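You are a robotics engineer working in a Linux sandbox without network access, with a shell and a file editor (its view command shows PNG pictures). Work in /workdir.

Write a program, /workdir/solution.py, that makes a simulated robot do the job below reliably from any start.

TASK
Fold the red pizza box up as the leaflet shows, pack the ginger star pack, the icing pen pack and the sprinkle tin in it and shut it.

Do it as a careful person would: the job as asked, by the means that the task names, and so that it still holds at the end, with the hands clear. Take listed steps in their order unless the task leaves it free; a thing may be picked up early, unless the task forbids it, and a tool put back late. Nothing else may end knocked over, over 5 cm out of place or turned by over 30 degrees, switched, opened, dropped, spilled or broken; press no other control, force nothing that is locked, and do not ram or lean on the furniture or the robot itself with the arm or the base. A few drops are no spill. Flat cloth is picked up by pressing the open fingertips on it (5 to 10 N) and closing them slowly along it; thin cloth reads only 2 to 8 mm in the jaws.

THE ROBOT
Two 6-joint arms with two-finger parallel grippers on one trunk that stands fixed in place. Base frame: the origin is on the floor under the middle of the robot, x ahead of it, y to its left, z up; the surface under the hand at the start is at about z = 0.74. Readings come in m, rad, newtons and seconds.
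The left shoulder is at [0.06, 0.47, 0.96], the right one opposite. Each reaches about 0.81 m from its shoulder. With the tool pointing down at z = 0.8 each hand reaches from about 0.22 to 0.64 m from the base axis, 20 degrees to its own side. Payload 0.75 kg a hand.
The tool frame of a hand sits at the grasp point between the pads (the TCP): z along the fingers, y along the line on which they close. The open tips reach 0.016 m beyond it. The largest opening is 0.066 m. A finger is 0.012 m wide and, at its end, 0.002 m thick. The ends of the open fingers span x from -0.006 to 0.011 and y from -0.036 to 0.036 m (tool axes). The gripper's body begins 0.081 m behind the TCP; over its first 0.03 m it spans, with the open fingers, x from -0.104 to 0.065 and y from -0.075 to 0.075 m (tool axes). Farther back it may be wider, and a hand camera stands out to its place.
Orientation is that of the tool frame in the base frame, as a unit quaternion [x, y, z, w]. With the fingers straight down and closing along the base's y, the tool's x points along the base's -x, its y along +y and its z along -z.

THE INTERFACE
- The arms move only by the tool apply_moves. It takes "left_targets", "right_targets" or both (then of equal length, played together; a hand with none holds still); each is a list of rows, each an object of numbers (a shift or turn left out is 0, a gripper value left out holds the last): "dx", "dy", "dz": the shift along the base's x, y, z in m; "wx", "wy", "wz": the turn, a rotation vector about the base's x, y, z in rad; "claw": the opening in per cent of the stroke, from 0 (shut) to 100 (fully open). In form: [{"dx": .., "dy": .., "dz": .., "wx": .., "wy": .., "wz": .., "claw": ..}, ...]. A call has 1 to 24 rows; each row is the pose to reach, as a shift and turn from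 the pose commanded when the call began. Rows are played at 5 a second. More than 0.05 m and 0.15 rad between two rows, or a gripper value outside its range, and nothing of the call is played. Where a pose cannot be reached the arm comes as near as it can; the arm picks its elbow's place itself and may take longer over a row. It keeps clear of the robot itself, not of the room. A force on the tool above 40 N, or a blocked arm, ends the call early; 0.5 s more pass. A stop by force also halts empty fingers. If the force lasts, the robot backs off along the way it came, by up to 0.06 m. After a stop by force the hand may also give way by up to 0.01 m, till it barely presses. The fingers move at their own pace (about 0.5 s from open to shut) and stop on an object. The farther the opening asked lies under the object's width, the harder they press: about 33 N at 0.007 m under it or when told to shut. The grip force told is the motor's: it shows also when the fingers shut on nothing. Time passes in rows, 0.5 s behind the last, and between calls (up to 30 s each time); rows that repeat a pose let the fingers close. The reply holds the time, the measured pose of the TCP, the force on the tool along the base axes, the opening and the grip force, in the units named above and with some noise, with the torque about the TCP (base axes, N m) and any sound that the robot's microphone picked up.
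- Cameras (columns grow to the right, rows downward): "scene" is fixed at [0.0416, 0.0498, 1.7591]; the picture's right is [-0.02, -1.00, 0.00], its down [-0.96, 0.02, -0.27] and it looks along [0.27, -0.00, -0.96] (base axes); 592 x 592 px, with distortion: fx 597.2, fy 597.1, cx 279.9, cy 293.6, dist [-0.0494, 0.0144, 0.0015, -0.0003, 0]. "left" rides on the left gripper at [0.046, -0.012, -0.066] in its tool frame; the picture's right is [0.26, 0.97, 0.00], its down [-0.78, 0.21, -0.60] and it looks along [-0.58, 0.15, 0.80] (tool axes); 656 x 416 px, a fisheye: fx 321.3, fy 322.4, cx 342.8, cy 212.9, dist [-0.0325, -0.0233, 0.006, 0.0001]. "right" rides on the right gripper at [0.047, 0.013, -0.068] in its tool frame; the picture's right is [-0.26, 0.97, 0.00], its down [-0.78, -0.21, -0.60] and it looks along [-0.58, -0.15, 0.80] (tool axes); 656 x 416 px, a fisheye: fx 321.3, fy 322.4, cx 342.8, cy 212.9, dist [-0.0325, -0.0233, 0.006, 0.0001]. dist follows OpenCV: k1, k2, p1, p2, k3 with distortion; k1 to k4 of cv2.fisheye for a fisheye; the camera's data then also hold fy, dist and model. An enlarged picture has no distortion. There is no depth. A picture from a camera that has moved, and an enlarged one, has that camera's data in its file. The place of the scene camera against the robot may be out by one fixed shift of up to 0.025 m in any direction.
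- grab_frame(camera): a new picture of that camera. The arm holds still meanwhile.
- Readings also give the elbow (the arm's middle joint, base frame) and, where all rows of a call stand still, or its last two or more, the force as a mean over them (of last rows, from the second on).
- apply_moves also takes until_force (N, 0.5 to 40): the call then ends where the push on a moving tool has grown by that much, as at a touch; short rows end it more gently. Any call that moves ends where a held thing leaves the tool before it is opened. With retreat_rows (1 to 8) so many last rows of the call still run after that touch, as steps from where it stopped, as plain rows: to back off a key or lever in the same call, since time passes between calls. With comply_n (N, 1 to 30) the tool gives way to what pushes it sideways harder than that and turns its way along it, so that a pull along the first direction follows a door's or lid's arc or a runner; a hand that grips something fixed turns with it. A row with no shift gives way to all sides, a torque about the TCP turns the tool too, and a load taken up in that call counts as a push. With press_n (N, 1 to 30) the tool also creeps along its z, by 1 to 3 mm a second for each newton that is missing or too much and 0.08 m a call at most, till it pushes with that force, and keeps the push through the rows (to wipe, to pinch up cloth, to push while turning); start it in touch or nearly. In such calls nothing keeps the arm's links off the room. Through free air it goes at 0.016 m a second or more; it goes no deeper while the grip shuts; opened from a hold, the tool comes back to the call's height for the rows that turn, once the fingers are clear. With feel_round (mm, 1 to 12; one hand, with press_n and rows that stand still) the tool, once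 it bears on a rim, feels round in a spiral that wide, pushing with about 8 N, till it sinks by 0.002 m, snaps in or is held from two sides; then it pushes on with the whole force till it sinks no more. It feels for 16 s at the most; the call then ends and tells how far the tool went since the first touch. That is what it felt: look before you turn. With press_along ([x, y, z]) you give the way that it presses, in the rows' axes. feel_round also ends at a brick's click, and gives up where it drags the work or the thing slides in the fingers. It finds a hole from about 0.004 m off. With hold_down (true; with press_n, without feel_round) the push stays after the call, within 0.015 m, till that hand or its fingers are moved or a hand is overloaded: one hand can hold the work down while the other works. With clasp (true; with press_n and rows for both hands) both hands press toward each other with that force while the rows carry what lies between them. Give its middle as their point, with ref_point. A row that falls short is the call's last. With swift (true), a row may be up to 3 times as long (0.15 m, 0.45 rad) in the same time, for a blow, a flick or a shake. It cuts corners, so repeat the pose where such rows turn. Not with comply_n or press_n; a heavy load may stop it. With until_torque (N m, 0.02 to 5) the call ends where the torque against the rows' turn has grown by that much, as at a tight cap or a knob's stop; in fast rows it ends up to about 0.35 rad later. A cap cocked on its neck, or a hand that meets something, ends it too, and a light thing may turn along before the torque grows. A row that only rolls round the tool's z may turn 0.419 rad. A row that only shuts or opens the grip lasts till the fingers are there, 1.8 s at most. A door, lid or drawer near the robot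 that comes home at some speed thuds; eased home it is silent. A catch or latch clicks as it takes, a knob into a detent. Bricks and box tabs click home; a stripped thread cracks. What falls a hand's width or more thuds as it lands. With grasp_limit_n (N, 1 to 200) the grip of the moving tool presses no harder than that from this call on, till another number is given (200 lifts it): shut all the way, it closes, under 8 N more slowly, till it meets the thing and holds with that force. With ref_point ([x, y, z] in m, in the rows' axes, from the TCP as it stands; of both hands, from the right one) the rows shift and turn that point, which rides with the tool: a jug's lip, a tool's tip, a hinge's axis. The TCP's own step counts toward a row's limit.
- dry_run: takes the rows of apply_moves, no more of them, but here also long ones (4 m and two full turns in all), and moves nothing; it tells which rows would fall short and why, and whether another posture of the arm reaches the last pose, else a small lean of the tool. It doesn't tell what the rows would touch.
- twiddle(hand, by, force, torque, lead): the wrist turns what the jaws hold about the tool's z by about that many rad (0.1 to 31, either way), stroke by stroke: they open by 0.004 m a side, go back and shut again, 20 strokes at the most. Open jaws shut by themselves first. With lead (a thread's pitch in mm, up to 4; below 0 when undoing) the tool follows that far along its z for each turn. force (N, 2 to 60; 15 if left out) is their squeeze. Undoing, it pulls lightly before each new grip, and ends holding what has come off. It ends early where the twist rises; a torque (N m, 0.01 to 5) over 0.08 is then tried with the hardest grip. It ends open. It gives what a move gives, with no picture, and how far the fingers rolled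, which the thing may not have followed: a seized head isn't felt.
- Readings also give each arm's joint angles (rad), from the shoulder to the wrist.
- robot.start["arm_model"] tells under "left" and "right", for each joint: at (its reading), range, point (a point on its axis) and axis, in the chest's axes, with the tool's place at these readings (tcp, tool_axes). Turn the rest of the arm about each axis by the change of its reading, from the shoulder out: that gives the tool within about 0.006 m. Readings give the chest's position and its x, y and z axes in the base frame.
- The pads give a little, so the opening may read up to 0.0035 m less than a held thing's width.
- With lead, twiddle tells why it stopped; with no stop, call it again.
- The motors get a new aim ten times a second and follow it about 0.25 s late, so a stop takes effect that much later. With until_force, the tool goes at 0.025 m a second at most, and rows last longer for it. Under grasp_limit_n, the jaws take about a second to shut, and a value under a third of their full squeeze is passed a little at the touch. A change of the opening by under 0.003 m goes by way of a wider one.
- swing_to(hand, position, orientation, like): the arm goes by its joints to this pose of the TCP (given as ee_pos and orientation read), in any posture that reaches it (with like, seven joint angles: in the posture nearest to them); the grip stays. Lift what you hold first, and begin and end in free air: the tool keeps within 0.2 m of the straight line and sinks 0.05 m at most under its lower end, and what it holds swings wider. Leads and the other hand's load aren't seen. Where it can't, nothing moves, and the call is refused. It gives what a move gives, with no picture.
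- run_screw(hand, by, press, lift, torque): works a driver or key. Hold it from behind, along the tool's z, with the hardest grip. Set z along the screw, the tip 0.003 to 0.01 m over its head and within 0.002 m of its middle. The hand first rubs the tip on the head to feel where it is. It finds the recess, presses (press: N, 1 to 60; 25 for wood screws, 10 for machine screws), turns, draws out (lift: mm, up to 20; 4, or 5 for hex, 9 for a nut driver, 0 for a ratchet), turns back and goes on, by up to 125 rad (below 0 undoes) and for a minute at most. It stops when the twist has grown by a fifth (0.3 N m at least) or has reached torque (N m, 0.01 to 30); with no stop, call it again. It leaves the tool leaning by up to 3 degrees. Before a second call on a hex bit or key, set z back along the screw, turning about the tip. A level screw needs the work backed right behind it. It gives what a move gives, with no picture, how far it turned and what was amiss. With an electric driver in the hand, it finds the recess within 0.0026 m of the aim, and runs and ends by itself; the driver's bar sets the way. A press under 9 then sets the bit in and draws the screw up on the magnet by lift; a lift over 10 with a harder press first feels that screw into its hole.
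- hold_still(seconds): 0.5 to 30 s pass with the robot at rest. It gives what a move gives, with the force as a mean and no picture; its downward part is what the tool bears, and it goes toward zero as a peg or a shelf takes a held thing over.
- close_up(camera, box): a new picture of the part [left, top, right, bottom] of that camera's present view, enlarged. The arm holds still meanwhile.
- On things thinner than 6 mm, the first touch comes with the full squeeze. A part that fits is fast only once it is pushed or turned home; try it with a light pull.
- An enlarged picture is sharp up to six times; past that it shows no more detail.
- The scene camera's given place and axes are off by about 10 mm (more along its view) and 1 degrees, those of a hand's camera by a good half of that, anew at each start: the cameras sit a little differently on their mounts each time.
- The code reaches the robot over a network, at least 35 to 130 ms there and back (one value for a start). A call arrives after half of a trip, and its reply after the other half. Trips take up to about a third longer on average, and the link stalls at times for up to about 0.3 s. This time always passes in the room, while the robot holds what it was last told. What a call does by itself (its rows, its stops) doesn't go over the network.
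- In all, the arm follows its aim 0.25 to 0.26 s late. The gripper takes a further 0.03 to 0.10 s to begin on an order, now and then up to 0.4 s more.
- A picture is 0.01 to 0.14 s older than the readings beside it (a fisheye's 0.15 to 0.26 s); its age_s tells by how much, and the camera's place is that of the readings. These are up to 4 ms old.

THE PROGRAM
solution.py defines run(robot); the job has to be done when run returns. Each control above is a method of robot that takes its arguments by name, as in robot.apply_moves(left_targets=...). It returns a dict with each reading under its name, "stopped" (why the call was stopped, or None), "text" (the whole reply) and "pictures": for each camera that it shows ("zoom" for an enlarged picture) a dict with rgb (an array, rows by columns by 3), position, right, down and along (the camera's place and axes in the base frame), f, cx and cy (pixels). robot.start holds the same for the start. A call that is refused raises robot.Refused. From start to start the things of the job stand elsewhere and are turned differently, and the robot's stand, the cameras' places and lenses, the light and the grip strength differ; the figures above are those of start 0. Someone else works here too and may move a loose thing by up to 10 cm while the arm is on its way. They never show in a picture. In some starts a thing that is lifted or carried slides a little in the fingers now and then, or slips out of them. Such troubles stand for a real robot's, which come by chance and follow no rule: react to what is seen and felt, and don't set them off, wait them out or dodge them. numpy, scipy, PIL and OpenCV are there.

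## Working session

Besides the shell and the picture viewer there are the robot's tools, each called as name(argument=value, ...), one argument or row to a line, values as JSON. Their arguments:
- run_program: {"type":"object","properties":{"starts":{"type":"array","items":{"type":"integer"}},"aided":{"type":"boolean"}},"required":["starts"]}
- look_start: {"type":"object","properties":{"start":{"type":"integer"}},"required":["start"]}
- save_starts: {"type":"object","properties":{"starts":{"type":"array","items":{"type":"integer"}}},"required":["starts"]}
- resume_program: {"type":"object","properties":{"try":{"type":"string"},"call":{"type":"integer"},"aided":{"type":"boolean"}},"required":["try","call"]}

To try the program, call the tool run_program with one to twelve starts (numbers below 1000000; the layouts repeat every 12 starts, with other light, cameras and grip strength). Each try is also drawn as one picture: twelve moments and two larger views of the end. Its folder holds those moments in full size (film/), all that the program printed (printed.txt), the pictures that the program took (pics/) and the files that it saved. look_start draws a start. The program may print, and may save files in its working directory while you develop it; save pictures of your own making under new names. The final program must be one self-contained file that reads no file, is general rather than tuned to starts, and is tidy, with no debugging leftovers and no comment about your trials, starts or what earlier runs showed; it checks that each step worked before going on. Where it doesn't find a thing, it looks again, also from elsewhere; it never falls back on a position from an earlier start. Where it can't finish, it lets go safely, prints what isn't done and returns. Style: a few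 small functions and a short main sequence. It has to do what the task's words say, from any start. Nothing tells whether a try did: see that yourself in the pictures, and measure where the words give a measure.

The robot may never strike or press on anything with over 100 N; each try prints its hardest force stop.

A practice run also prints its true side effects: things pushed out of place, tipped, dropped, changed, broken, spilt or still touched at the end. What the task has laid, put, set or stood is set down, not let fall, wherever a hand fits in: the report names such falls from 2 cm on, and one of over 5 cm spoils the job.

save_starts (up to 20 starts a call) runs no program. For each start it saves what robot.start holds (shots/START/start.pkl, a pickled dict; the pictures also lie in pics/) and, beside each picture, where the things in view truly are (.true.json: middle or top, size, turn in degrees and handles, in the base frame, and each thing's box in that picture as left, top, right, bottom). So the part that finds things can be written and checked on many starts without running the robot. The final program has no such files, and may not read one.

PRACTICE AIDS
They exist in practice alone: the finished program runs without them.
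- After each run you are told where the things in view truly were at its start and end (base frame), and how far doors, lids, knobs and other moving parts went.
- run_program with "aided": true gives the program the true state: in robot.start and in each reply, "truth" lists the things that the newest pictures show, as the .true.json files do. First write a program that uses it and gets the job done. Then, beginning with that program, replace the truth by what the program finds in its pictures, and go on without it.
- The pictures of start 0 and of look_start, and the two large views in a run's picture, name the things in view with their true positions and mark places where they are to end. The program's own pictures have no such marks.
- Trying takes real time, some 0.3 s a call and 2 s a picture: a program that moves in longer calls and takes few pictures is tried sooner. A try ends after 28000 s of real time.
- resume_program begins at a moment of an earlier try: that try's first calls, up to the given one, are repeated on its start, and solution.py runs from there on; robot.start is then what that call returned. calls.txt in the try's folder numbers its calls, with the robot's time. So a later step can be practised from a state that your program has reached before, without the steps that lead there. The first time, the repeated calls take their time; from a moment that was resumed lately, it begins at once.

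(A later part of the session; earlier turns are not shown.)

```bash
cd /workdir; cat parts/a_head.py parts/b_arm.py parts/c_box.py
```

```text
"""Fold the red pizza box, pack the three things into it and shut it."""
from dataclasses import dataclass, field, replace

import cv2
import numpy as np
from scipy.spatial.transform import Rotation

TABLE, CARD, JAWS = 0.74, 0.003, 0.066
EX, EY, EZ = np.eye(3)


class Failed(Exception):
    """A step could not be done."""


def vec(*values):
    return np.array(values, float)


def mm(*values):
    return vec(*values) / 1000


def unit(v):
    return v / np.linalg.norm(v, axis=-1, keepdims=True)


def rotation(v):
    return cv2.Rodrigues(np.asarray(v, float))[0]


def turn(axis, degrees):
    return rotation(axis * np.radians(degrees))


def rotvec(matrix):
    return Rotation.from_matrix(matrix).as_rotvec()


def axes(z, y):
    """The orientation with this z axis whose y axis is as near to y as can be."""
    z = unit(z)
    y = unit(y - z * (y @ z))
    return np.stack([np.cross(y, z), y, z], 1)


# ---------------------------------------------------------------- the arms

UPPER_ARM, FOREARM, HAND = vec(0.05955, 0, 0.3), 0.3, 0.2
JOINT_LOW, JOINT_HIGH = vec(-2.0, -1.2, 0.5, -2.4, 0.2, -3.0), vec(2.0, 1.17, 2.8, 2.4, 2.1, 3.0)
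JOINT_SLACK = vec(5.3, 11, 8.5, 3, 3, 4.7) / 1000
JOINT_STIFFNESS = vec(100, 240, 240, 30, 70, 15)
TIP = mm(3.7, 0, 17)
HULL = np.array([mm(x, s * y, z) for s in (1, -1) for x, y, z in [
    (25, 60, -50), (-25, 60, -50), (25, 78, -81), (-25, 78, -81), (25, 78, -111), (-25, 78, -111), (-110, 27, -81),
    (-110, 27, -130), (68, 35, -60), (68, 35, -111), (35, 35, -200), (-35, 35, -200)]]) - TIP


def forward(q):
    """TCP, tool axes and joint axes (points, directions), from the shoulder."""
    base = rotation(EZ * q[0])
    elbow = base @ rotation(EY * q[1]) @ UPPER_ARM
    fore = base @ rotation(EY * (q[1] + q[2]))
    wrist = elbow + FOREARM * fore[:, 2]
    rolled = fore @ rotation(EZ * q[3])
    tool = rolled @ rotation(EY * q[4]) @ rotation(EZ * q[5])
    points = np.array([EZ * 0, EZ * 0, elbow, wrist, wrist, wrist])
    directions = np.array([EZ, base[:, 1], base[:, 1], fore[:, 2], rolled[:, 1], tool[:, 2]])
    return wrist + HAND * tool[:, 2], tool, points, directions


def inverse(tcp, tool):
    """Joint angles for a TCP pose given from the shoulder, or None."""
    wrist, upper = tcp - HAND * tool[:, 2], np.linalg.norm(UPPER_ARM)
    cosine = (wrist @ wrist - upper ** 2 - FOREARM ** 2) / (2 * upper * FOREARM)
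    if abs(cosine) >= 1:
        return None
    bend, crook = np.arccos(cosine), np.arctan2(UPPER_ARM[0], UPPER_ARM[2])
    swing = np.arctan2(wrist[1], wrist[0])
    lift = np.arctan2(np.hypot(*wrist[:2]), wrist[2]) - np.arctan2(FOREARM * np.sin(bend), upper + FOREARM * cosine)
    rest = (rotation(EZ * swing) @ rotation(EY * (lift + bend))).T @ tool
    return vec(swing, lift - crook, bend + crook, np.arctan2(rest[1, 2], rest[0, 2]),
               np.arccos(np.clip(rest[2, 2], -1, 1)), np.arctan2(rest[2, 1], -rest[2, 0]))


@dataclass
class Aim:
    """A pose of the hand: `point` is the fingertip on the tool's +y or -y side (finger = 1, -1)
    or the middle between the tips (0), and `push` is the force to exert there."""
    point: np.ndarray
    tool: np.ndarray
    gap: float = JAWS
    finger: int = 0
    push: np.ndarray = field(default_factory=lambda: np.zeros(3))
    squeeze: float = 0.0
    rows: int = 1

    def tip(self, finger=0):
        return self.point + self.tool[:, 1] * (finger - self.finger) * self.gap / 2

    def hull(self):
        return self.tip() + HULL @ self.tool.T

    def shifted(self, by, **changes):
        return replace(self, point=self.point + by, **changes)


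def between(start, end):
    """The aims, one a row, that lead from one aim to another. The jaws go in steps of over 3 mm."""
    point, twist = start.tip(end.finger), rotvec(end.tool @ start.tool.T)
    need = max(np.linalg.norm(end.point - point) / 0.025, np.linalg.norm(twist) / 0.09)
    rows = max(end.rows, int(np.ceil(need + np.linalg.norm(end.push - start.push) / 12)))
    steps = max(int(abs(end.gap - end.squeeze - start.gap + start.squeeze) / 0.0033), 1)
    times = np.arange(1, rows + 1) / rows
    return [Aim(point + (end.point - point) * t, rotation(twist * t) @ start.tool,
                start.gap + (end.gap - start.gap) * jaws, end.finger, start.push + (end.push - start.push) * t,
                start.squeeze + (end.squeeze - start.squeeze) * jaws)
            for t, jaws in zip(times, np.round(times * steps) / steps)]


class Arm:
    """One arm with its camera. `error` holds the joints' offsets and the shifts and turns of
    the shoulder and of the camera's mount."""

    def __init__(self, robot, name):
        self.robot, self.name, self.side = robot, name, 1 if name == "left" else -1
        self.shoulder = vec(0.06, 0.47 * self.side, 0.96)
        self.error, self.mask, self.room = np.zeros(18), None, lambda points: np.ones(len(points))
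        self.reading, picture = robot.start, robot.start["pictures"][name]
        tcp, tool = self.read_pose()
        self.mount = tool.T @ (picture["position"] - tcp), tool.T @ picture_axes(picture)
        self.restart()
        self.command = self.command_for(self.aim)

    def read_pose(self):
        return vec(*self.reading[self.name + "_ee_pos"]), \
            Rotation.from_quat(self.reading[self.name + "_orientation"]).as_matrix()

    def read_joints(self):
        tcp, tool = self.read_pose()
        q = inverse(tcp - self.shoulder, tool)
        if q is None:
            q = vec(*self.reading[self.name + "_joint angles"])[[0, 1, 3, 4, 5, 6]]
            q[[0, 3, 5]] *= -self.side
        return q

    def gap(self):
        return self.reading[self.name + "_grip_width"]

    def grip(self):
        return self.reading[self.name + "_gripper_force"]

    def true_pose(self, q, error=None):
        error = self.error if error is None else error
        tcp, tool = forward(q + error[:6])[:2]
        lean = rotation(error[9:12])
        return self.shoulder + error[6:9] + lean @ tcp, lean @ tool

    def camera(self, q, error=None):
        error = self.error if error is None else error
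        tcp, tool = self.true_pose(q, error)
        return tcp + tool @ (self.mount[0] + error[12:15]), tool @ rotation(error[15:]) @ self.mount[1]

    def now(self):
        tcp, tool = self.true_pose(self.read_joints())
        return Aim(tcp + tool @ TIP, tool, min(self.gap(), JAWS))

    def joints(self, aim):
        """The joint readings at which the hand truly is at this aim, or None."""
        back = rotation(-self.error[9:12])
        q = inverse(back @ (aim.tip() - aim.tool @ TIP - self.shoulder - self.error[6:9]), back @ aim.tool)
        return None if q is None else q - self.error[:6]

    def comfort(self, *aims):
        """How well a way keeps off the joints' ends, the table, the robot's plate and tall things (1 is ample)."""
        worst = np.inf
        for aim in aims[:1] + tuple(step for start, end in zip(aims, aims[1:]) for step in between(start, end)):
            q = self.joints(aim)
            if q is None:
                return -9
            hull = np.vstack([aim.hull(), aim.tip(1) + EZ * 0.03, aim.tip(-1) + EZ * 0.03])
            room = [hull[:, 2] - TABLE - 0.005, np.maximum(hull[:, 0] - 0.19, hull[:, 2] - 0.84), self.room(hull)]
            worst = min(worst, np.min([q - JOINT_LOW, JOINT_HIGH - q]) / 0.3, np.min(room) / 0.02)
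        return worst

    def restart(self):
        """Take the measured pose as the commanded one, as the robot does after a stop."""
        self.command, self.aim = self.read_pose(), self.now()
        self.q, self.lead = self.read_joints(), np.zeros(6)

    def command_for(self, aim):
        """The pose to command: ahead of the joints by their friction and their give under weight and push."""
        tcp, _, points, directions = forward(self.q)
        torque = np.cross(directions, aim.point - self.shoulder - points) @ aim.push
        for place, weight, joints in ((points[2], 7.5, 2), (points[3], 5.8, 3), (tcp, 1.4, 6)):
            torque[:joints] += weight * np.cross(directions, place - points)[:joints, 2]
        tcp, tool = forward(self.q + self.lead + torque / JOINT_STIFFNESS)[:2]
        return tcp + self.shoulder, tool

    def advance(self, aim):
        q = self.joints(aim)
        if q is None:
            raise Failed(f"the {self.name} arm cannot reach {aim.point.round(3)}")
        self.lead = np.clip(self.lead + 6 * (q - self.q), -JOINT_SLACK, JOINT_SLACK)
        self.aim, self.q = aim, q
        self.command = self.command_for(aim)

    def move(self, *aims):
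        """Pass through the aims. False if the robot stopped on the way."""
        path = [step for start, end in zip((self.aim,) + aims, aims) for step in between(start, end)]
        for first in range(0, len(path), 24):
            rows, (start, start_tool) = [], self.command
            for aim in path[first:first + 24]:
                self.advance(aim)
                (tcp, tool), claw = self.command, np.clip(100 * (aim.gap - aim.squeeze) / JAWS, 0, 100)
                values = [*(tcp - start), *rotvec(tool @ start_tool.T), claw]
                rows.append(dict(zip(("dx", "dy", "dz", "wx", "wy", "wz", "claw"), map(float, values))))
            self.reading = self.robot.apply_moves(**{self.name + "_targets": rows})
            if self.reading["stopped"] or any("out of reach" in key for key in self.reading):
                self.restart()
                return False
        return True

    def settle(self, aim, tolerance=0.001):
        """Go to an aim in free air and trim away what the soft joints leave over."""
        for _ in range(5):
            if not self.move(aim):
                return False
            miss = self.q - self.read_joints()
            self.q -= miss
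            self.command = self.command_for(aim)
            if np.linalg.norm(self.now().point - aim.tip()) < tolerance and np.abs(miss).max() < 6 * tolerance:
                break
            self.lead = np.where(np.abs(miss) > 0.001, np.sign(miss) * JOINT_SLACK, self.lead)
        return True

    def travel(self, aim, height, tolerance=0.001):
        """Go to the aim by the joints, with the whole hand at least at this height on the way."""
        def raised(a):
            lowest = min(a.hull()[:, 2].min(), a.tip(1)[2], a.tip(-1)[2])
            return a.shifted(EZ * max(height - lowest, 0), push=EZ * 0, squeeze=a.squeeze, rows=1)

        start, end = raised(self.aim), raised(aim)
        first, last = self.joints(start), self.joints(end)
        if first is None or last is None:
            raise Failed(f"the {self.name} arm finds no way to {aim.point.round(3)}")
        count, way = int(np.abs(last - first).max() / 0.15) + 1, [start]
        for t in np.arange(1, count) / count:
            tcp, tool = self.true_pose(first + (last - first) * t)
            way.append(raised(replace(end, point=tcp + tool @ TIP, tool=tool, finger=0)))
        return self.move(*way, end) and self.settle(aim, tolerance)

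    def look(self):
        picture = self.robot.grab_frame(camera=self.name)["pictures"][self.name]
        return View(picture, self, self.read_joints())


# ---------------------------------------------------------------- the box
# Blank coordinates in mm: x across the box, y toward its front wall, the origin in the middle of its floor.

class Panel:
    """A convex piece of card that turns about a crease of its parent."""

    def __init__(self, parent, corners, pivot=(0, 0), axis=(0, 0)):
        self.parent, self.pivot, self.axis = parent, mm(*pivot, 0), vec(*axis, 0)
        self.corners = np.array([mm(x, y, 0) for x, y in corners])
        sides = np.roll(self.corners, -1, 0) - self.corners
        outward = unit(np.cross(sides, EZ))
        outward *= np.sign(outward[0] @ (self.corners[0] - self.corners.mean(0)))
        self.planes = np.vstack([EZ, -EZ, outward])
        self.offsets = np.r_[CARD / 2, CARD / 2, (outward * self.corners).sum(1)]
        rim = [(corner + side * (i + 0.5) / count, out) for corner, side, out in zip(self.corners, sides, outward)
               for count in [int(np.linalg.norm(side) / 0.004)] for i in range(count)]
        self.rim, self.rim_normals = np.array(rim).transpose(1, 0, 2)


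def cut_blank():
    def across(*half):
        return list(half) + [(-x, y) for x, y in half[::-1]]

    panels = {
        "floor": Panel(None, across((81.5, 86.6), (81.5, -86.5))),
        "front": Panel("floor", across((83, 139.5), (83, 94), (81.5, 86.6)), (0, 86.6), (1, 0)),
        "top": Panel("front", across((78.6, 146.6), (79, 139.5)), (0, 139.5), (1, 0)),
        "inner": Panel("top", across((75.2, 196.3), (78.6, 146.6)), (0, 146.6), (1, 0)),
        "back": Panel("floor", across((81.5, -86.5), (81.5, -139.5)), (0, -86.5), (-1, 0)),
        "lid": Panel("back", across((77.3, -139.5), (77.3, -302.7)), (0, -139.5), (-1, 0)),
        "flap": Panel("lid", across((72, -302.7), (60, -347)), (0, -302.7), (-1, 0))}
    for s in (1, -1):
        def own(*corners):
            return [(s * x, y) for x, y in corners]

        side = ("side", s)
        panels[side] = Panel("floor", own((81.5, 83.2), (134.7, 83.2), (134.7, -83.2), (81.5, -83.2)),
                             (81.5 * s, 0), (0, -s))
        for e in (1, -1):
            ear = own((84.3, 83.2 * e), (84.3, 142.3 * e), (122.5, 142.3 * e), (132.8, 122 * e), (132.8, 83.2 * e))
            panels["ear", s, e] = Panel(side, ear, (0, 83.2 * e), (e, 0))
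        wing = own((77.3, -146.5), (85, -148.5), (94.5, -155), (101.5, -162.5), (112, -178.5), (121.3, -195),
                   (121.3, -277.5), (77.3, -296))
        panels["wing", s] = Panel("lid", wing, (77.3 * s, 0), (0, -s))
        panels["tab", s] = Panel("inner", own((27, 196.3), (30, 199.6), (60.7, 199.6), (63.3, 196.3)))
    return panels


PANELS = cut_blank()


@dataclass
class Box:
    """Where the floor lies (x, y, yaw) and how far each crease is folded (degrees)."""
    pose: np.ndarray
    angles: dict = field(default_factory=dict)

    def frames(self):
        """For each panel, the turn and shift from blank coordinates to the base frame."""
        out = {"floor": (rotation(EZ * self.pose[2]), vec(*self.pose[:2], TABLE + CARD / 2))}
        for name, panel in list(PANELS.items())[1:]:
            spin, shift = out[panel.parent]
            fold = turn(panel.axis, self.angles.get(name, 0))
            out[name] = spin @ fold, shift + spin @ (panel.pivot - fold @ panel.pivot)
        return out

    def way(self, x, y, z=0):
        return rotation(EZ * self.pose[2]) @ vec(x, y, z)

    def at(self, x, y, z=0):
        """The point x, y mm from the floor's middle and z mm over the table."""
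        return vec(*self.pose[:2], TABLE) + self.way(x, y, z) / 1000


def cast(frames, eye, points):
    """For the rays from the eye through the points: the first panel met (-1 for none) and whether on a red face."""
    nearest, which, face = np.full(len(points), np.inf), np.full(len(points), -1), np.zeros(len(points), bool)
    for index, (name, panel) in enumerate(PANELS.items()):
        spin, shift = frames[name]
        planes = panel.planes @ spin.T
        rate = (points - eye) @ planes.T + 1e-12
        reach = (panel.offsets - planes @ (eye - shift)) / rate
        entries = np.where(rate < 0, reach, -np.inf)
        entry = entries.max(1)
        hit = (entry < np.where(rate > 0, reach, np.inf).min(1)) & (entry > 0) & (entry < nearest)
        nearest[hit], which[hit], face[hit] = entry[hit], index, entries.argmax(1)[hit] < 2
    return which, face
```

```bash
cd /workdir; cat parts/d_see.py parts/e_calibrate.py
```

```text
# ---------------------------------------------------------------- seeing

def picture_axes(picture):
    left, _, right = np.linalg.svd(np.array([picture["right"], picture["down"], picture["along"]], float).T)
    return left @ right


def sample(image, pixels):
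    flat = pixels.reshape(-1, 1, 2).astype(np.float32)
    parts = [cv2.remap(image, flat[i:i + 30000], None, cv2.INTER_LINEAR) for i in range(0, len(flat), 30000)]
    return np.concatenate(parts).reshape(pixels.shape[:-1] + image.shape[2:])


class View:
    """A picture of a hand's fisheye camera and the joint readings at which it was taken."""

    def __init__(self, picture, arm, q):
        self.arm, self.q, self.rgb = arm, q, np.asarray(picture["rgb"])
        self.focal, self.centre = vec(picture["f"], picture["fy"]), vec(picture["cx"], picture["cy"])
        self.lens = np.r_[np.asarray(picture["dist"], float)[3::-1], 1]
        smooth = cv2.GaussianBlur(self.rgb.astype(np.float32), (0, 0), 0.7)
        self.redness = smooth @ vec(1, -2, 1).astype(np.float32) / (smooth.sum(-1) + 20)

    def camera(self):
        return self.arm.camera(self.q)

    def project(self, points, camera=None):
        eye, spin = camera or self.camera()
        local = (points - eye) @ spin
        off = np.hypot(local[..., 0], local[..., 1]) + 1e-9
        angle = np.minimum(np.arctan2(off, local[..., 2]), 1.5)
        return self.centre + self.focal * local[..., :2] * (angle * np.polyval(self.lens, angle ** 2) / off)[..., None]

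    def sees(self, pixels):
        return sample(self.arm.mask, pixels) > 0.99

    def normals(self, points, along, outward, camera=None):
        """Pixels of edge points, their outward normals in the picture, and pixels per metre outward."""
        pixels = self.project(points, camera)
        tangent = self.project(points + along * 1e-4, camera) - pixels + 1e-12
        normals = unit(tangent @ np.array([[0, 1], [-1, 0]]))
        scale = ((self.project(points + outward * 1e-4, camera) - pixels) * normals).sum(1) / 1e-4
        return pixels, normals * np.where(scale < 0, -1, 1)[:, None], np.abs(scale) + 1e-6


def find_steps(image, pixels, normals, reach):
    """Where the image drops most steeply along each normal, and by how much."""
    offsets = np.arange(-reach - 1.5, reach + 1.6, 0.5)
    profile = sample(image, pixels[:, None] + normals[:, None] * offsets[:, None])
    drop = profile[:, :-4] - profile[:, 4:]
    best, each = drop[:, 1:-1].argmax(1) + 1, np.arange(len(pixels))
    before, peak, after = (drop[each, best + k] for k in (-1, 0, 1))
    shift = np.clip((after - before) / (2 * np.maximum(2 * peak - before - after, 1e-6)), -1, 1)
    return pixels + normals * (offsets[best + 2] + shift / 2)[:, None], peak


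class Edges:
    """The rims of the box that a view should show as red against not red, and where it does show them."""

    def __init__(self, view, box, reach):
        self.view, self.pieces = view, []
        frames, eye = box.frames(), view.camera()[0]
        local, owner, points, along, outward = [], [], [], [], []
        for index, (name, panel) in enumerate(PANELS.items()):
            spin, shift = frames[name]
            local.append(panel.rim + EZ * np.sign(spin[:, 2] @ (eye - spin @ panel.rim[0] - shift)) * CARD / 2)
            owner.append(np.full(len(panel.rim), index))
            points.append(local[-1] @ spin.T + shift)
            outward.append(panel.rim_normals @ spin.T)
            along.append(np.cross(outward[-1], spin[:, 2]))
        local, owner, points, along, outward = map(np.concatenate, (local, owner, points, along, outward))
        pixels, normals, scale = view.normals(points, along, outward)
        step = outward * (2 / scale)[:, None]
        which, face = cast(frames, eye, points - step)
        shown = (which == owner) & face & ~cast(frames, eye, points + step)[1] & view.sees(pixels)
        found, drop = find_steps(view.redness, pixels, normals, reach)
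        good = shown & (drop > 0.05) & view.sees(found)
        self.expected = np.bincount(owner[shown], minlength=len(PANELS))
        self.local, self.owner, self.found, self.normals = local[good], owner[good], found[good], normals[good]

    def misses(self, frames, camera):
        """How many pixels each rim point lies from the edge found for it."""
        spins, shifts = (np.array(part)[self.owner] for part in zip(*frames.values()))
        points = np.einsum("nij,nj->ni", spins, self.local) + shifts
        return ((self.view.project(points, camera) - self.found) * self.normals).sum(1)


def fit(misses, x, expected, spread, noise):
    """Least squares that gives little weight to misses far beyond the noise, with a prior on x."""
    for _ in range(5):
        now = misses(x)
        slopes = np.array([misses(x + step) - now for step in np.diag(spread * 1e-3)]) * 1e3
        weighted = slopes / (noise ** 2 + now ** 2)
        x = x - spread * np.linalg.solve(weighted @ slopes.T + np.eye(len(x)), weighted @ now + (x - expected) / spread)
    return x


# ---------------------------------------------------------------- finding the blank and calibrating the arms

ERROR_SPREAD = np.r_[[0.02] * 3, [0.04] * 3, [0.006] * 3, [0.012] * 3, [0.006] * 3, [0.008] * 3]
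CELL = 0.004
GROUND = np.stack(np.broadcast_arrays(np.arange(0.05, 0.9, CELL)[:, None], np.arange(-0.9, 0.7, CELL), TABLE), -1)


def finger_outline(s):
    """Points, tangents and outward directions of the outline of an open finger's end, in tool axes."""
    lines = [((8.5, 34.5, 16), (13.8, 44.8, -9), (1, 1, 0)), ((8.5, 33, 16), (-1.1, 32.9, 15.7), (0, -1, 1)),
             ((-1.1, 32.9, 15.7), (-13.3, 36, -19.3), (-1, 0, 0))]
    rows = [(a + (b - a) * t, unit(b - a), out) for a, b, out in np.array(lines) * vec(1, s, 1) / 1000
            for t in np.linspace(0.15, 0.9, 10)]
    return np.array(rows).transpose(1, 0, 2)


def mounted(arm, error):
    return arm.mount[0] + error[12:15], rotation(error[15:]) @ arm.mount[1]


def find_fingers(arm, views):
    """Mask the fingers, which stay dark in all views, and return the misfit of their outline as a function."""
    view, value = views[0], np.max([v.rgb.max(-1) for v in views], 0).astype(np.float32)
    dark = -np.log(cv2.GaussianBlur(value, (0, 0), 0.7) + 40)
    free = (value > 0.5 * np.percentile(value, 70)).astype(np.uint8)
    arm.mask = cv2.erode(free, np.ones((9, 9)), borderValue=0).astype(np.float32)
    shifts, found, normals = np.mgrid[-60:61:2, -60:61:2].reshape(2, -1).T[:, None], [], []
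    for s in (1, -1):
        pixels, out, _ = view.normals(*finger_outline(s), mounted(arm, np.zeros(18)))
        steps = sample(dark, pixels - 3 * out + shifts) - sample(dark, pixels + 3 * out + shifts)
        found.append(find_steps(dark, pixels + shifts[np.clip(steps, -0.3, 0.3).mean(1).argmax()], out, 8)[0])
        normals.append(out)
    points = np.vstack([finger_outline(s)[0] for s in (1, -1)])
    return lambda error: ((view.project(points, mounted(arm, error)) - np.vstack(found)) * np.vstack(normals)).sum(1)


def locate_blank(views):
    """Match the flat blank's shape to the red on the table."""
    evidence = np.zeros(GROUND.shape[:2], np.float32)
    for view in views:
        pixels = view.project(GROUND)
        evidence += view.sees(pixels) * np.where(sample(view.redness, pixels) > 0.15, 1, -1)
    evidence, best = np.pad(np.sign(evidence), 100), (0, None)
    for yaw in np.radians(np.arange(-180, 180, 3)):
        shape = np.zeros((201, 201), np.uint8)
        for panel in PANELS.values():
            corners = (panel.corners @ rotation(EZ * yaw).T)[:, 1::-1] / CELL + 100
            cv2.fillPoly(shape, [np.round(corners).astype(np.int32)], 1)
        pattern = 2.0 * shape - cv2.dilate(shape, np.ones((13, 13)))
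        score = cv2.matchTemplate(evidence, pattern.astype(np.float32), cv2.TM_CCORR) / np.abs(pattern).sum()
        if score.max() > best[0]:
            best = score.max(), Box(vec(*GROUND[np.unravel_index(score.argmax(), score.shape)][:2], yaw))
    return best[1] if best[0] > 0.5 else None


def fit_arm(arm, views, box, reaches, box_spread):
    """Find the arm's errors and the flat blank's place that explain all views. Returns the median miss in pixels."""
    fingers, first = find_fingers(arm, views), box.pose.copy()

    def misses(x):
        frames = Box(x[18:]).frames()
        return np.concatenate([e.misses(frames, arm.camera(e.view.q, x[:18])) for e in edges] + [fingers(x[:18])] * 3)

    for reach in reaches:
        edges, noise = [Edges(view, box, reach) for view in views], max(reach / 4, 1)
        x = fit(misses, np.r_[arm.error, box.pose], np.r_[np.zeros(18), first],
                np.r_[ERROR_SPREAD, box_spread * vec(1, 1, 3)], noise)
        arm.error, box.pose = x[:18], x[18:]
    return np.median(np.abs(misses(x)))


def glance(arm, target, heading, lean, distance):
    """The aim from which the camera sees the target. The heading of its gaze (degrees) and the tool's lean
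    (outward, sideways) count from the line between shoulder and target."""
    out = unit((target - arm.shoulder) * vec(1, 1, 0))
    tool = axes(lean[0] * out + lean[1] * np.cross(EZ, out) - EZ, turn(EZ, 90 + heading) @ out)
    return Aim(target + tool @ (TIP - arm.mount[0] - distance * vec(-0.4, 0, 0.92)), tool)


def survey(arm):
    """Look over the table from high up until the blank is found."""
    views = []
    for y, lean in ((0.12, 0.4), (0.28, 0.1), (0.42, -0.2)):
        arm.travel(Aim(vec(0.3, y * arm.side, 1.06), axes(vec(-0.2, -lean * arm.side, -1), EY)), 0, 0.01)
        views.append(arm.look())
        find_fingers(arm, views)
        box = len(views) > 1 and locate_blank(views)
        if box:
            return box, views
    raise Failed("the flat box was not found")


def calibrate(arm, box, views, box_spread):
    """Look at the flat blank in many postures and fit the arm's errors to it."""
    fit_arm(arm, views, box, (40, 25, 12, 6), 4 * box_spread)
    for y, heading, lean, distance in CALIBRATION_LOOKS:
        aim = glance(arm, box.at(0, y), -heading * arm.side, (lean[0], lean[1] * arm.side), distance)
        if arm.comfort(aim) > 0.3 and arm.travel(aim, TABLE + 0.08, 0.01):
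            views.append(arm.look())
    if fit_arm(arm, views, box, (25, 12, 6, 3, 3), box_spread) > 0.8:
        raise Failed(f"the {arm.name} arm could not be calibrated")


CALIBRATION_LOOKS = [(-160, 0, (0, 0), 0.32), (-160, 60, (0.2, 0.4), 0.28), (-120, 100, (0, -0.3), 0.3),
                     (-60, 60, (0.4, 0), 0.28), (60, 50, (0.3, 0), 0.3), (60, 0, (0.6, -0.4), 0.3),
                     (0, -50, (0.5, 0.4), 0.3), (-100, -90, (0.2, 0), 0.28), (-160, -40, (0, -0.4), 0.26),
                     (-100, 20, (0, 0), 0.24)]
```

```bash
cd /workdir; cat src/dbg.py src/fold0.py src/x7m.py mk.sh last.sh
```

```text
import pickle,time
np.set_printoptions(precision=4,suppress=True,linewidth=200)
LOG=open('log.txt','w')
def log(*a): print(*a,file=LOG,flush=True)
SHORT={'left side':('side',1),'right side':('side',-1),'left front ear':('ear',1,1),'right front ear':('ear',-1,1),'left back ear':('ear',1,-1),'right back ear':('ear',-1,-1),'front wall':'front','wall top':'top','inner wall':'inner','back wall':'back','lid':'lid','lid flap':'flap','left lid wing':('wing',1),'right lid wing':('wing',-1)}
def nm(k): return k if isinstance(k,str) else k[0]+''.join('+-'[v<0] for v in k[1:])
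def truth(r): return {t['name'].replace('red pizza box ',''):t for t in r.get('truth',[])}
def tangles(r): return {SHORT[n]:t['now'] for n,t in truth(r).items() if n in SHORT}
def tpose(r):
    T=truth(r); b=T.get('red pizza box')
    if not b: return None
    for n,a in(('front wall',0),('back wall',0),('left side',1),('right side',1)):
        if n in T and 'axis' in T[n]: pass
    yaw=np.radians(b['yaw']+180); yaw=(yaw+np.pi)%(2*np.pi)-np.pi
    return vec(*b['centre'][:2],yaw)
def fmt(ang): return ' '.join(f'{nm(k)}={v:.0f}' for k,v in ang.items() if abs(v)>.7)
def draw(view,box,reach=3):
    e=Edges(view,box,reach); im=view.rgb.copy(); fr=box.frames()
    for n,p in PANELS.items():
        for q in view.project(p.rim@fr[n][0].T+fr[n][1]): cv2.circle(im,tuple(int(round(a)) for a in np.clip(q,-9,999)),0,(0,0,255),-1)
    for q in e.found: cv2.circle(im,tuple(int(round(a)) for a in q),1,(0,255,0),-1)
    return im[...,::-1]
def dump(name,arm,views,**k):
    pickle.dump(dict(views=[dict(rgb=v.rgb,q=v.q) for v in views],error=arm.error,mask=arm.mask,**k),open(name,'wb'))
import os
class Rig:
    """Calibrated right arm plus the true box state mapped into its frame."""
    def __init__(s,robot,name):
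        s.robot=robot; s.arm=Arm(robot,'right'); f=f'/workdir/tmp/rig_{name}.pkl'
        if os.path.exists(f): d=pickle.load(open(f,'rb'))
        else:
            box,views=survey(s.arm); calibrate(s.arm,box,views,.006)
            d=dict(error=s.arm.error,mask=s.arm.mask,pose=box.pose,true=tpose(robot.start)); dump('cal.pkl',s.arm,views,pose=box.pose); pickle.dump(d,open('rig.pkl','wb'))
            log('cal',box.pose,d['true'],(s.arm.error*1e3).round(1))
        s.arm.error,s.arm.mask=d['error'],d['mask']; s.arm.aim=s.arm.now(); s.d=d; s.box=Box(d['pose'].copy()); s.true(robot.start)
    def true(s,r=None):
        r=r or s.robot.grab_frame(camera='scene'); T=truth(r); d=s.d
        s.box.angles.update(tangles(r)); p=tpose(r)
        if p is not None:
            if 'front wall' in T and 'back wall' in T:
                v=np.array(T['front wall']['pivot'])-T['back wall']['pivot']; p[2]=(p[2]+2*np.arctan2(-v[0],v[1]))/3
            dy=d['pose'][2]-d['true'][2]; s.box.pose=np.r_[d['pose'][:2]+rotation(EZ*dy)[:2,:2]@(p[:2]-d['true'][:2]),p[2]+dy]; s.tilt=T['red pizza box'].get('tilt')
        return s.box
    def local(s,P): return ((P-s.box.at(0,0))@rotation(EZ*s.box.pose[2])*1e3).round(1)
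    def show(s,tag='',look=True):
        if look: s.true()
        a=s.arm; n=a.now(); r=a.reading
        log(tag,'|',s.box.pose.round(3),s.tilt or '',fmt(s.box.angles),'| tips',s.local(n.tip(1)),s.local(n.tip(-1)),'err',((n.point-a.aim.tip())*1e3).round(1),'w %.1f G %.0f'%(a.gap()*1e3,r[a.name+'_gripper_force']),[(k,r[k]) for k in r if 'hand' in k or 'sound' in k or 'heard' in k] or '')
    def brief(g,tag,f=False):
        arm=g.arm; g.true(); n=arm.now(); k=arm.aim.finger or 1; i,o=g.local(n.tip(k)),g.local(n.tip(-k)); r=arm.reading
        log(tag,'| %.0f %.0f %.1f'%(*g.box.pose[:2]*1e3,np.degrees(g.box.pose[2])),g.tilt or '',fmt(g.box.angles),'| i %.1f %.1f %.1f o %.1f %.1f %.1f'%(*i,*o),'w %.1f G %.1f'%(arm.gap()*1e3,arm.grip()),('F %s dq %s'%(np.round(r[arm.name+'_ft_force']),((arm.read_joints()-arm.q)*1e3).round()) if f else ''),r['stopped'] or '',[(k,r[k]) for k in r if 'hand' in k or 'sound' in k or 'heard' in k] or '')
VERB=True
class Crease:
    def __init__(s,arm,box,name,along=0):
        p=PANELS[name]; spin,shift=box.frames()[p.parent]
        s.out=spin@np.cross(EZ,p.axis); s.origin=shift+spin@(p.pivot+np.abs(p.axis)*along/1e3)+EZ*CARD/2
        best=[]
        for s.finger in(1,-1): best.append(arm.comfort(s.aim(.007,-3,.06),s.aim(.007,42,.06)))
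        s.finger=1 if best[0]>best[1]-.1 else -1; s.best=max(best)
    def aim(s,back,lean,gap,push=0,squeeze=0,rows=1,pull=0):
        a=np.radians(lean); u=np.cos(a)*s.out+np.sin(a)*EZ
        return Aim(s.origin-s.out*back,axes(np.sin(a)*s.out-np.cos(a)*EZ,-s.finger*u),gap,s.finger,-EZ*push-s.out*pull,squeeze,rows)
    def back(s,arm): return (s.origin-arm.now().tip(s.finger))@s.out
def gap_for(L,th,a,b):
    th,a=np.radians(th),np.radians(a); s=np.linspace(0,L,200)
    x,z=s*np.cos(th)+.0015*np.sin(th)+b,s*np.sin(th)-.0015*np.cos(th)-.0015
    h=z*np.cos(a)-x*np.sin(a); ok=h>=min(0,h.max())
    return (x*np.cos(a)+z*np.sin(a)-.09*h)[ok].max()
def go(arm,*aims):
    if not arm.move(*aims) and 'held thing' not in str(arm.reading['stopped']): raise Failed('stopped '+str(arm.reading['stopped']))
def drag(g,Y,to):
    arm=g.arm; box=g.true(); a=Aim(box.at(0,Y,10),axes(-EZ,box.way(-1,0))); arm.travel(a,TABLE+.04)
    a=a.shifted(-EZ*.007,push=-EZ*15); arm.move(a); d=vec(*to,0)-box.at(0,0)*vec(1,1,0)
    arm.move(a.shifted(d,rows=12,push=-EZ*15+unit(d)*6)); arm.move(arm.aim.shifted(EZ*.02,push=EZ*0,rows=1)); g.brief('dragged')
def leave(g):
    arm=g.arm; go(arm,replace(arm.aim,push=EZ*0,rows=1),arm.aim.shifted(-arm.aim.tool[:,2]*.03+EZ*.04,push=EZ*0,rows=1)); g.brief('off')
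def lift(g,name,L,F=24,top=42,along=0,verbose=True):
    arm=g.arm; box=g.true(); th=box.angles.get(name,0); c=Crease(arm,box,name,along)
    b=.014; claw=min(gap_for(L,th,-3,b)+.003,JAWS); b=b+claw-gap_for(L,th,-3,b)-.003
    arm.travel(c.aim(b,-3,claw).shifted(EZ*.008),TABLE+.02+L*np.sin(np.radians(th)))
    down=c.aim(b,-3,claw,0,0,3); down=replace(down,point=down.tip(),finger=0)
    go(arm,down,replace(down,push=-EZ*F)); b=c.back(arm); w1=claw
    def A(lean,gap,rows):
        nonlocal F
        go(arm,c.aim(b,lean,max(gap,claw),F,max(gap-claw,0),rows,5)); F=np.clip(F+.6*(26-arm.reading['right_ft_force'][2]),15,38)
    while (arm.grip()<10 or w1-claw<.006) and claw>w1-.016:
        claw-=.0035; A(-3,arm.gap()-.0035,1)
    b=c.back(arm); A(-3,arm.gap(),1)
    g.brief(('closed %.1f c %.1f F %.0f'%(claw*1e3,c.best,F)),f=True)
    for a in (5,14,23,32,top):
        A(a,arm.gap()-.0005,6)
        if verbose or a==top: g.brief('%d F %.0f'%(a,F),f=True)
    go(arm,replace(arm.aim,push=-EZ*8,rows=1),c.aim(b,top-5,w1,8,0,3)); leave(g)
def bend(g,name,L,b,plan,along=0,F=14):
    arm=g.arm; box=g.true(); th=box.angles.get(name,0); c=Crease(arm,box,name,along)
    w=min(gap_for(L,th,3,b)+.008,JAWS)
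    arm.travel(c.aim(b,3,w).shifted(EZ*.06),TABLE+.07); arm.settle(c.aim(b,3,w).shifted(EZ*.005))
    go(arm,c.aim(b,3,w,F,0,2)); b=c.back(arm)
    for t,a,wait in plan:
        if th<50: go(arm,c.aim(b,-2,w,F),c.aim(b,-2,gap_for(L,70,-2,b),F,0,8))
        go(arm,c.aim(b,a,gap_for(L,t,a,b),F,0,8)); g.brief((t,a,wait))
        if wait: robot_.hold_still(seconds=wait)
        go(arm,c.aim(b,3,w,F*.7,0,8)); g.brief('  release'); th=g.box.angles[name]
    leave(g)
def run(robot):
    global robot_; robot_=robot
    g=Rig(robot,'10'); arm=g.arm; L=.0532
    drag(g,-200,(.42,-.26)); drag(g,-100,(.42,-.25))
    for s in (-1,1):
        n=('side',s)
        for k in range(5):
            lift(g,n,L)
            if g.box.angles.get(n,0)>37: break
        bend(g,n,L,.012,[(90,10,0),(90,10,10),(105,25,0),(115,35,0)])
        bend(g,n,L,.042,[(115,30,0),(125,35,0),(135,35,0),(145,35,0)]+[(145,35,10)]*(s<0))
    robot.hold_still(seconds=20); g.brief('20 s later')
#!/bin/bash
# ./mk.sh            final program
# ./mk.sh exp.py     parts + debugging helpers + experiment
cd /workdir
if [ -z "$1" ]; then cat parts/[a-z]_*.py > solution.py; else cat parts/[a-y]_*.py src/dbg.py "$1" > solution.py; fi
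#!/bin/bash
# newest run folder
ls -dt /workdir/runs/*/ | head -${1:-1}
```

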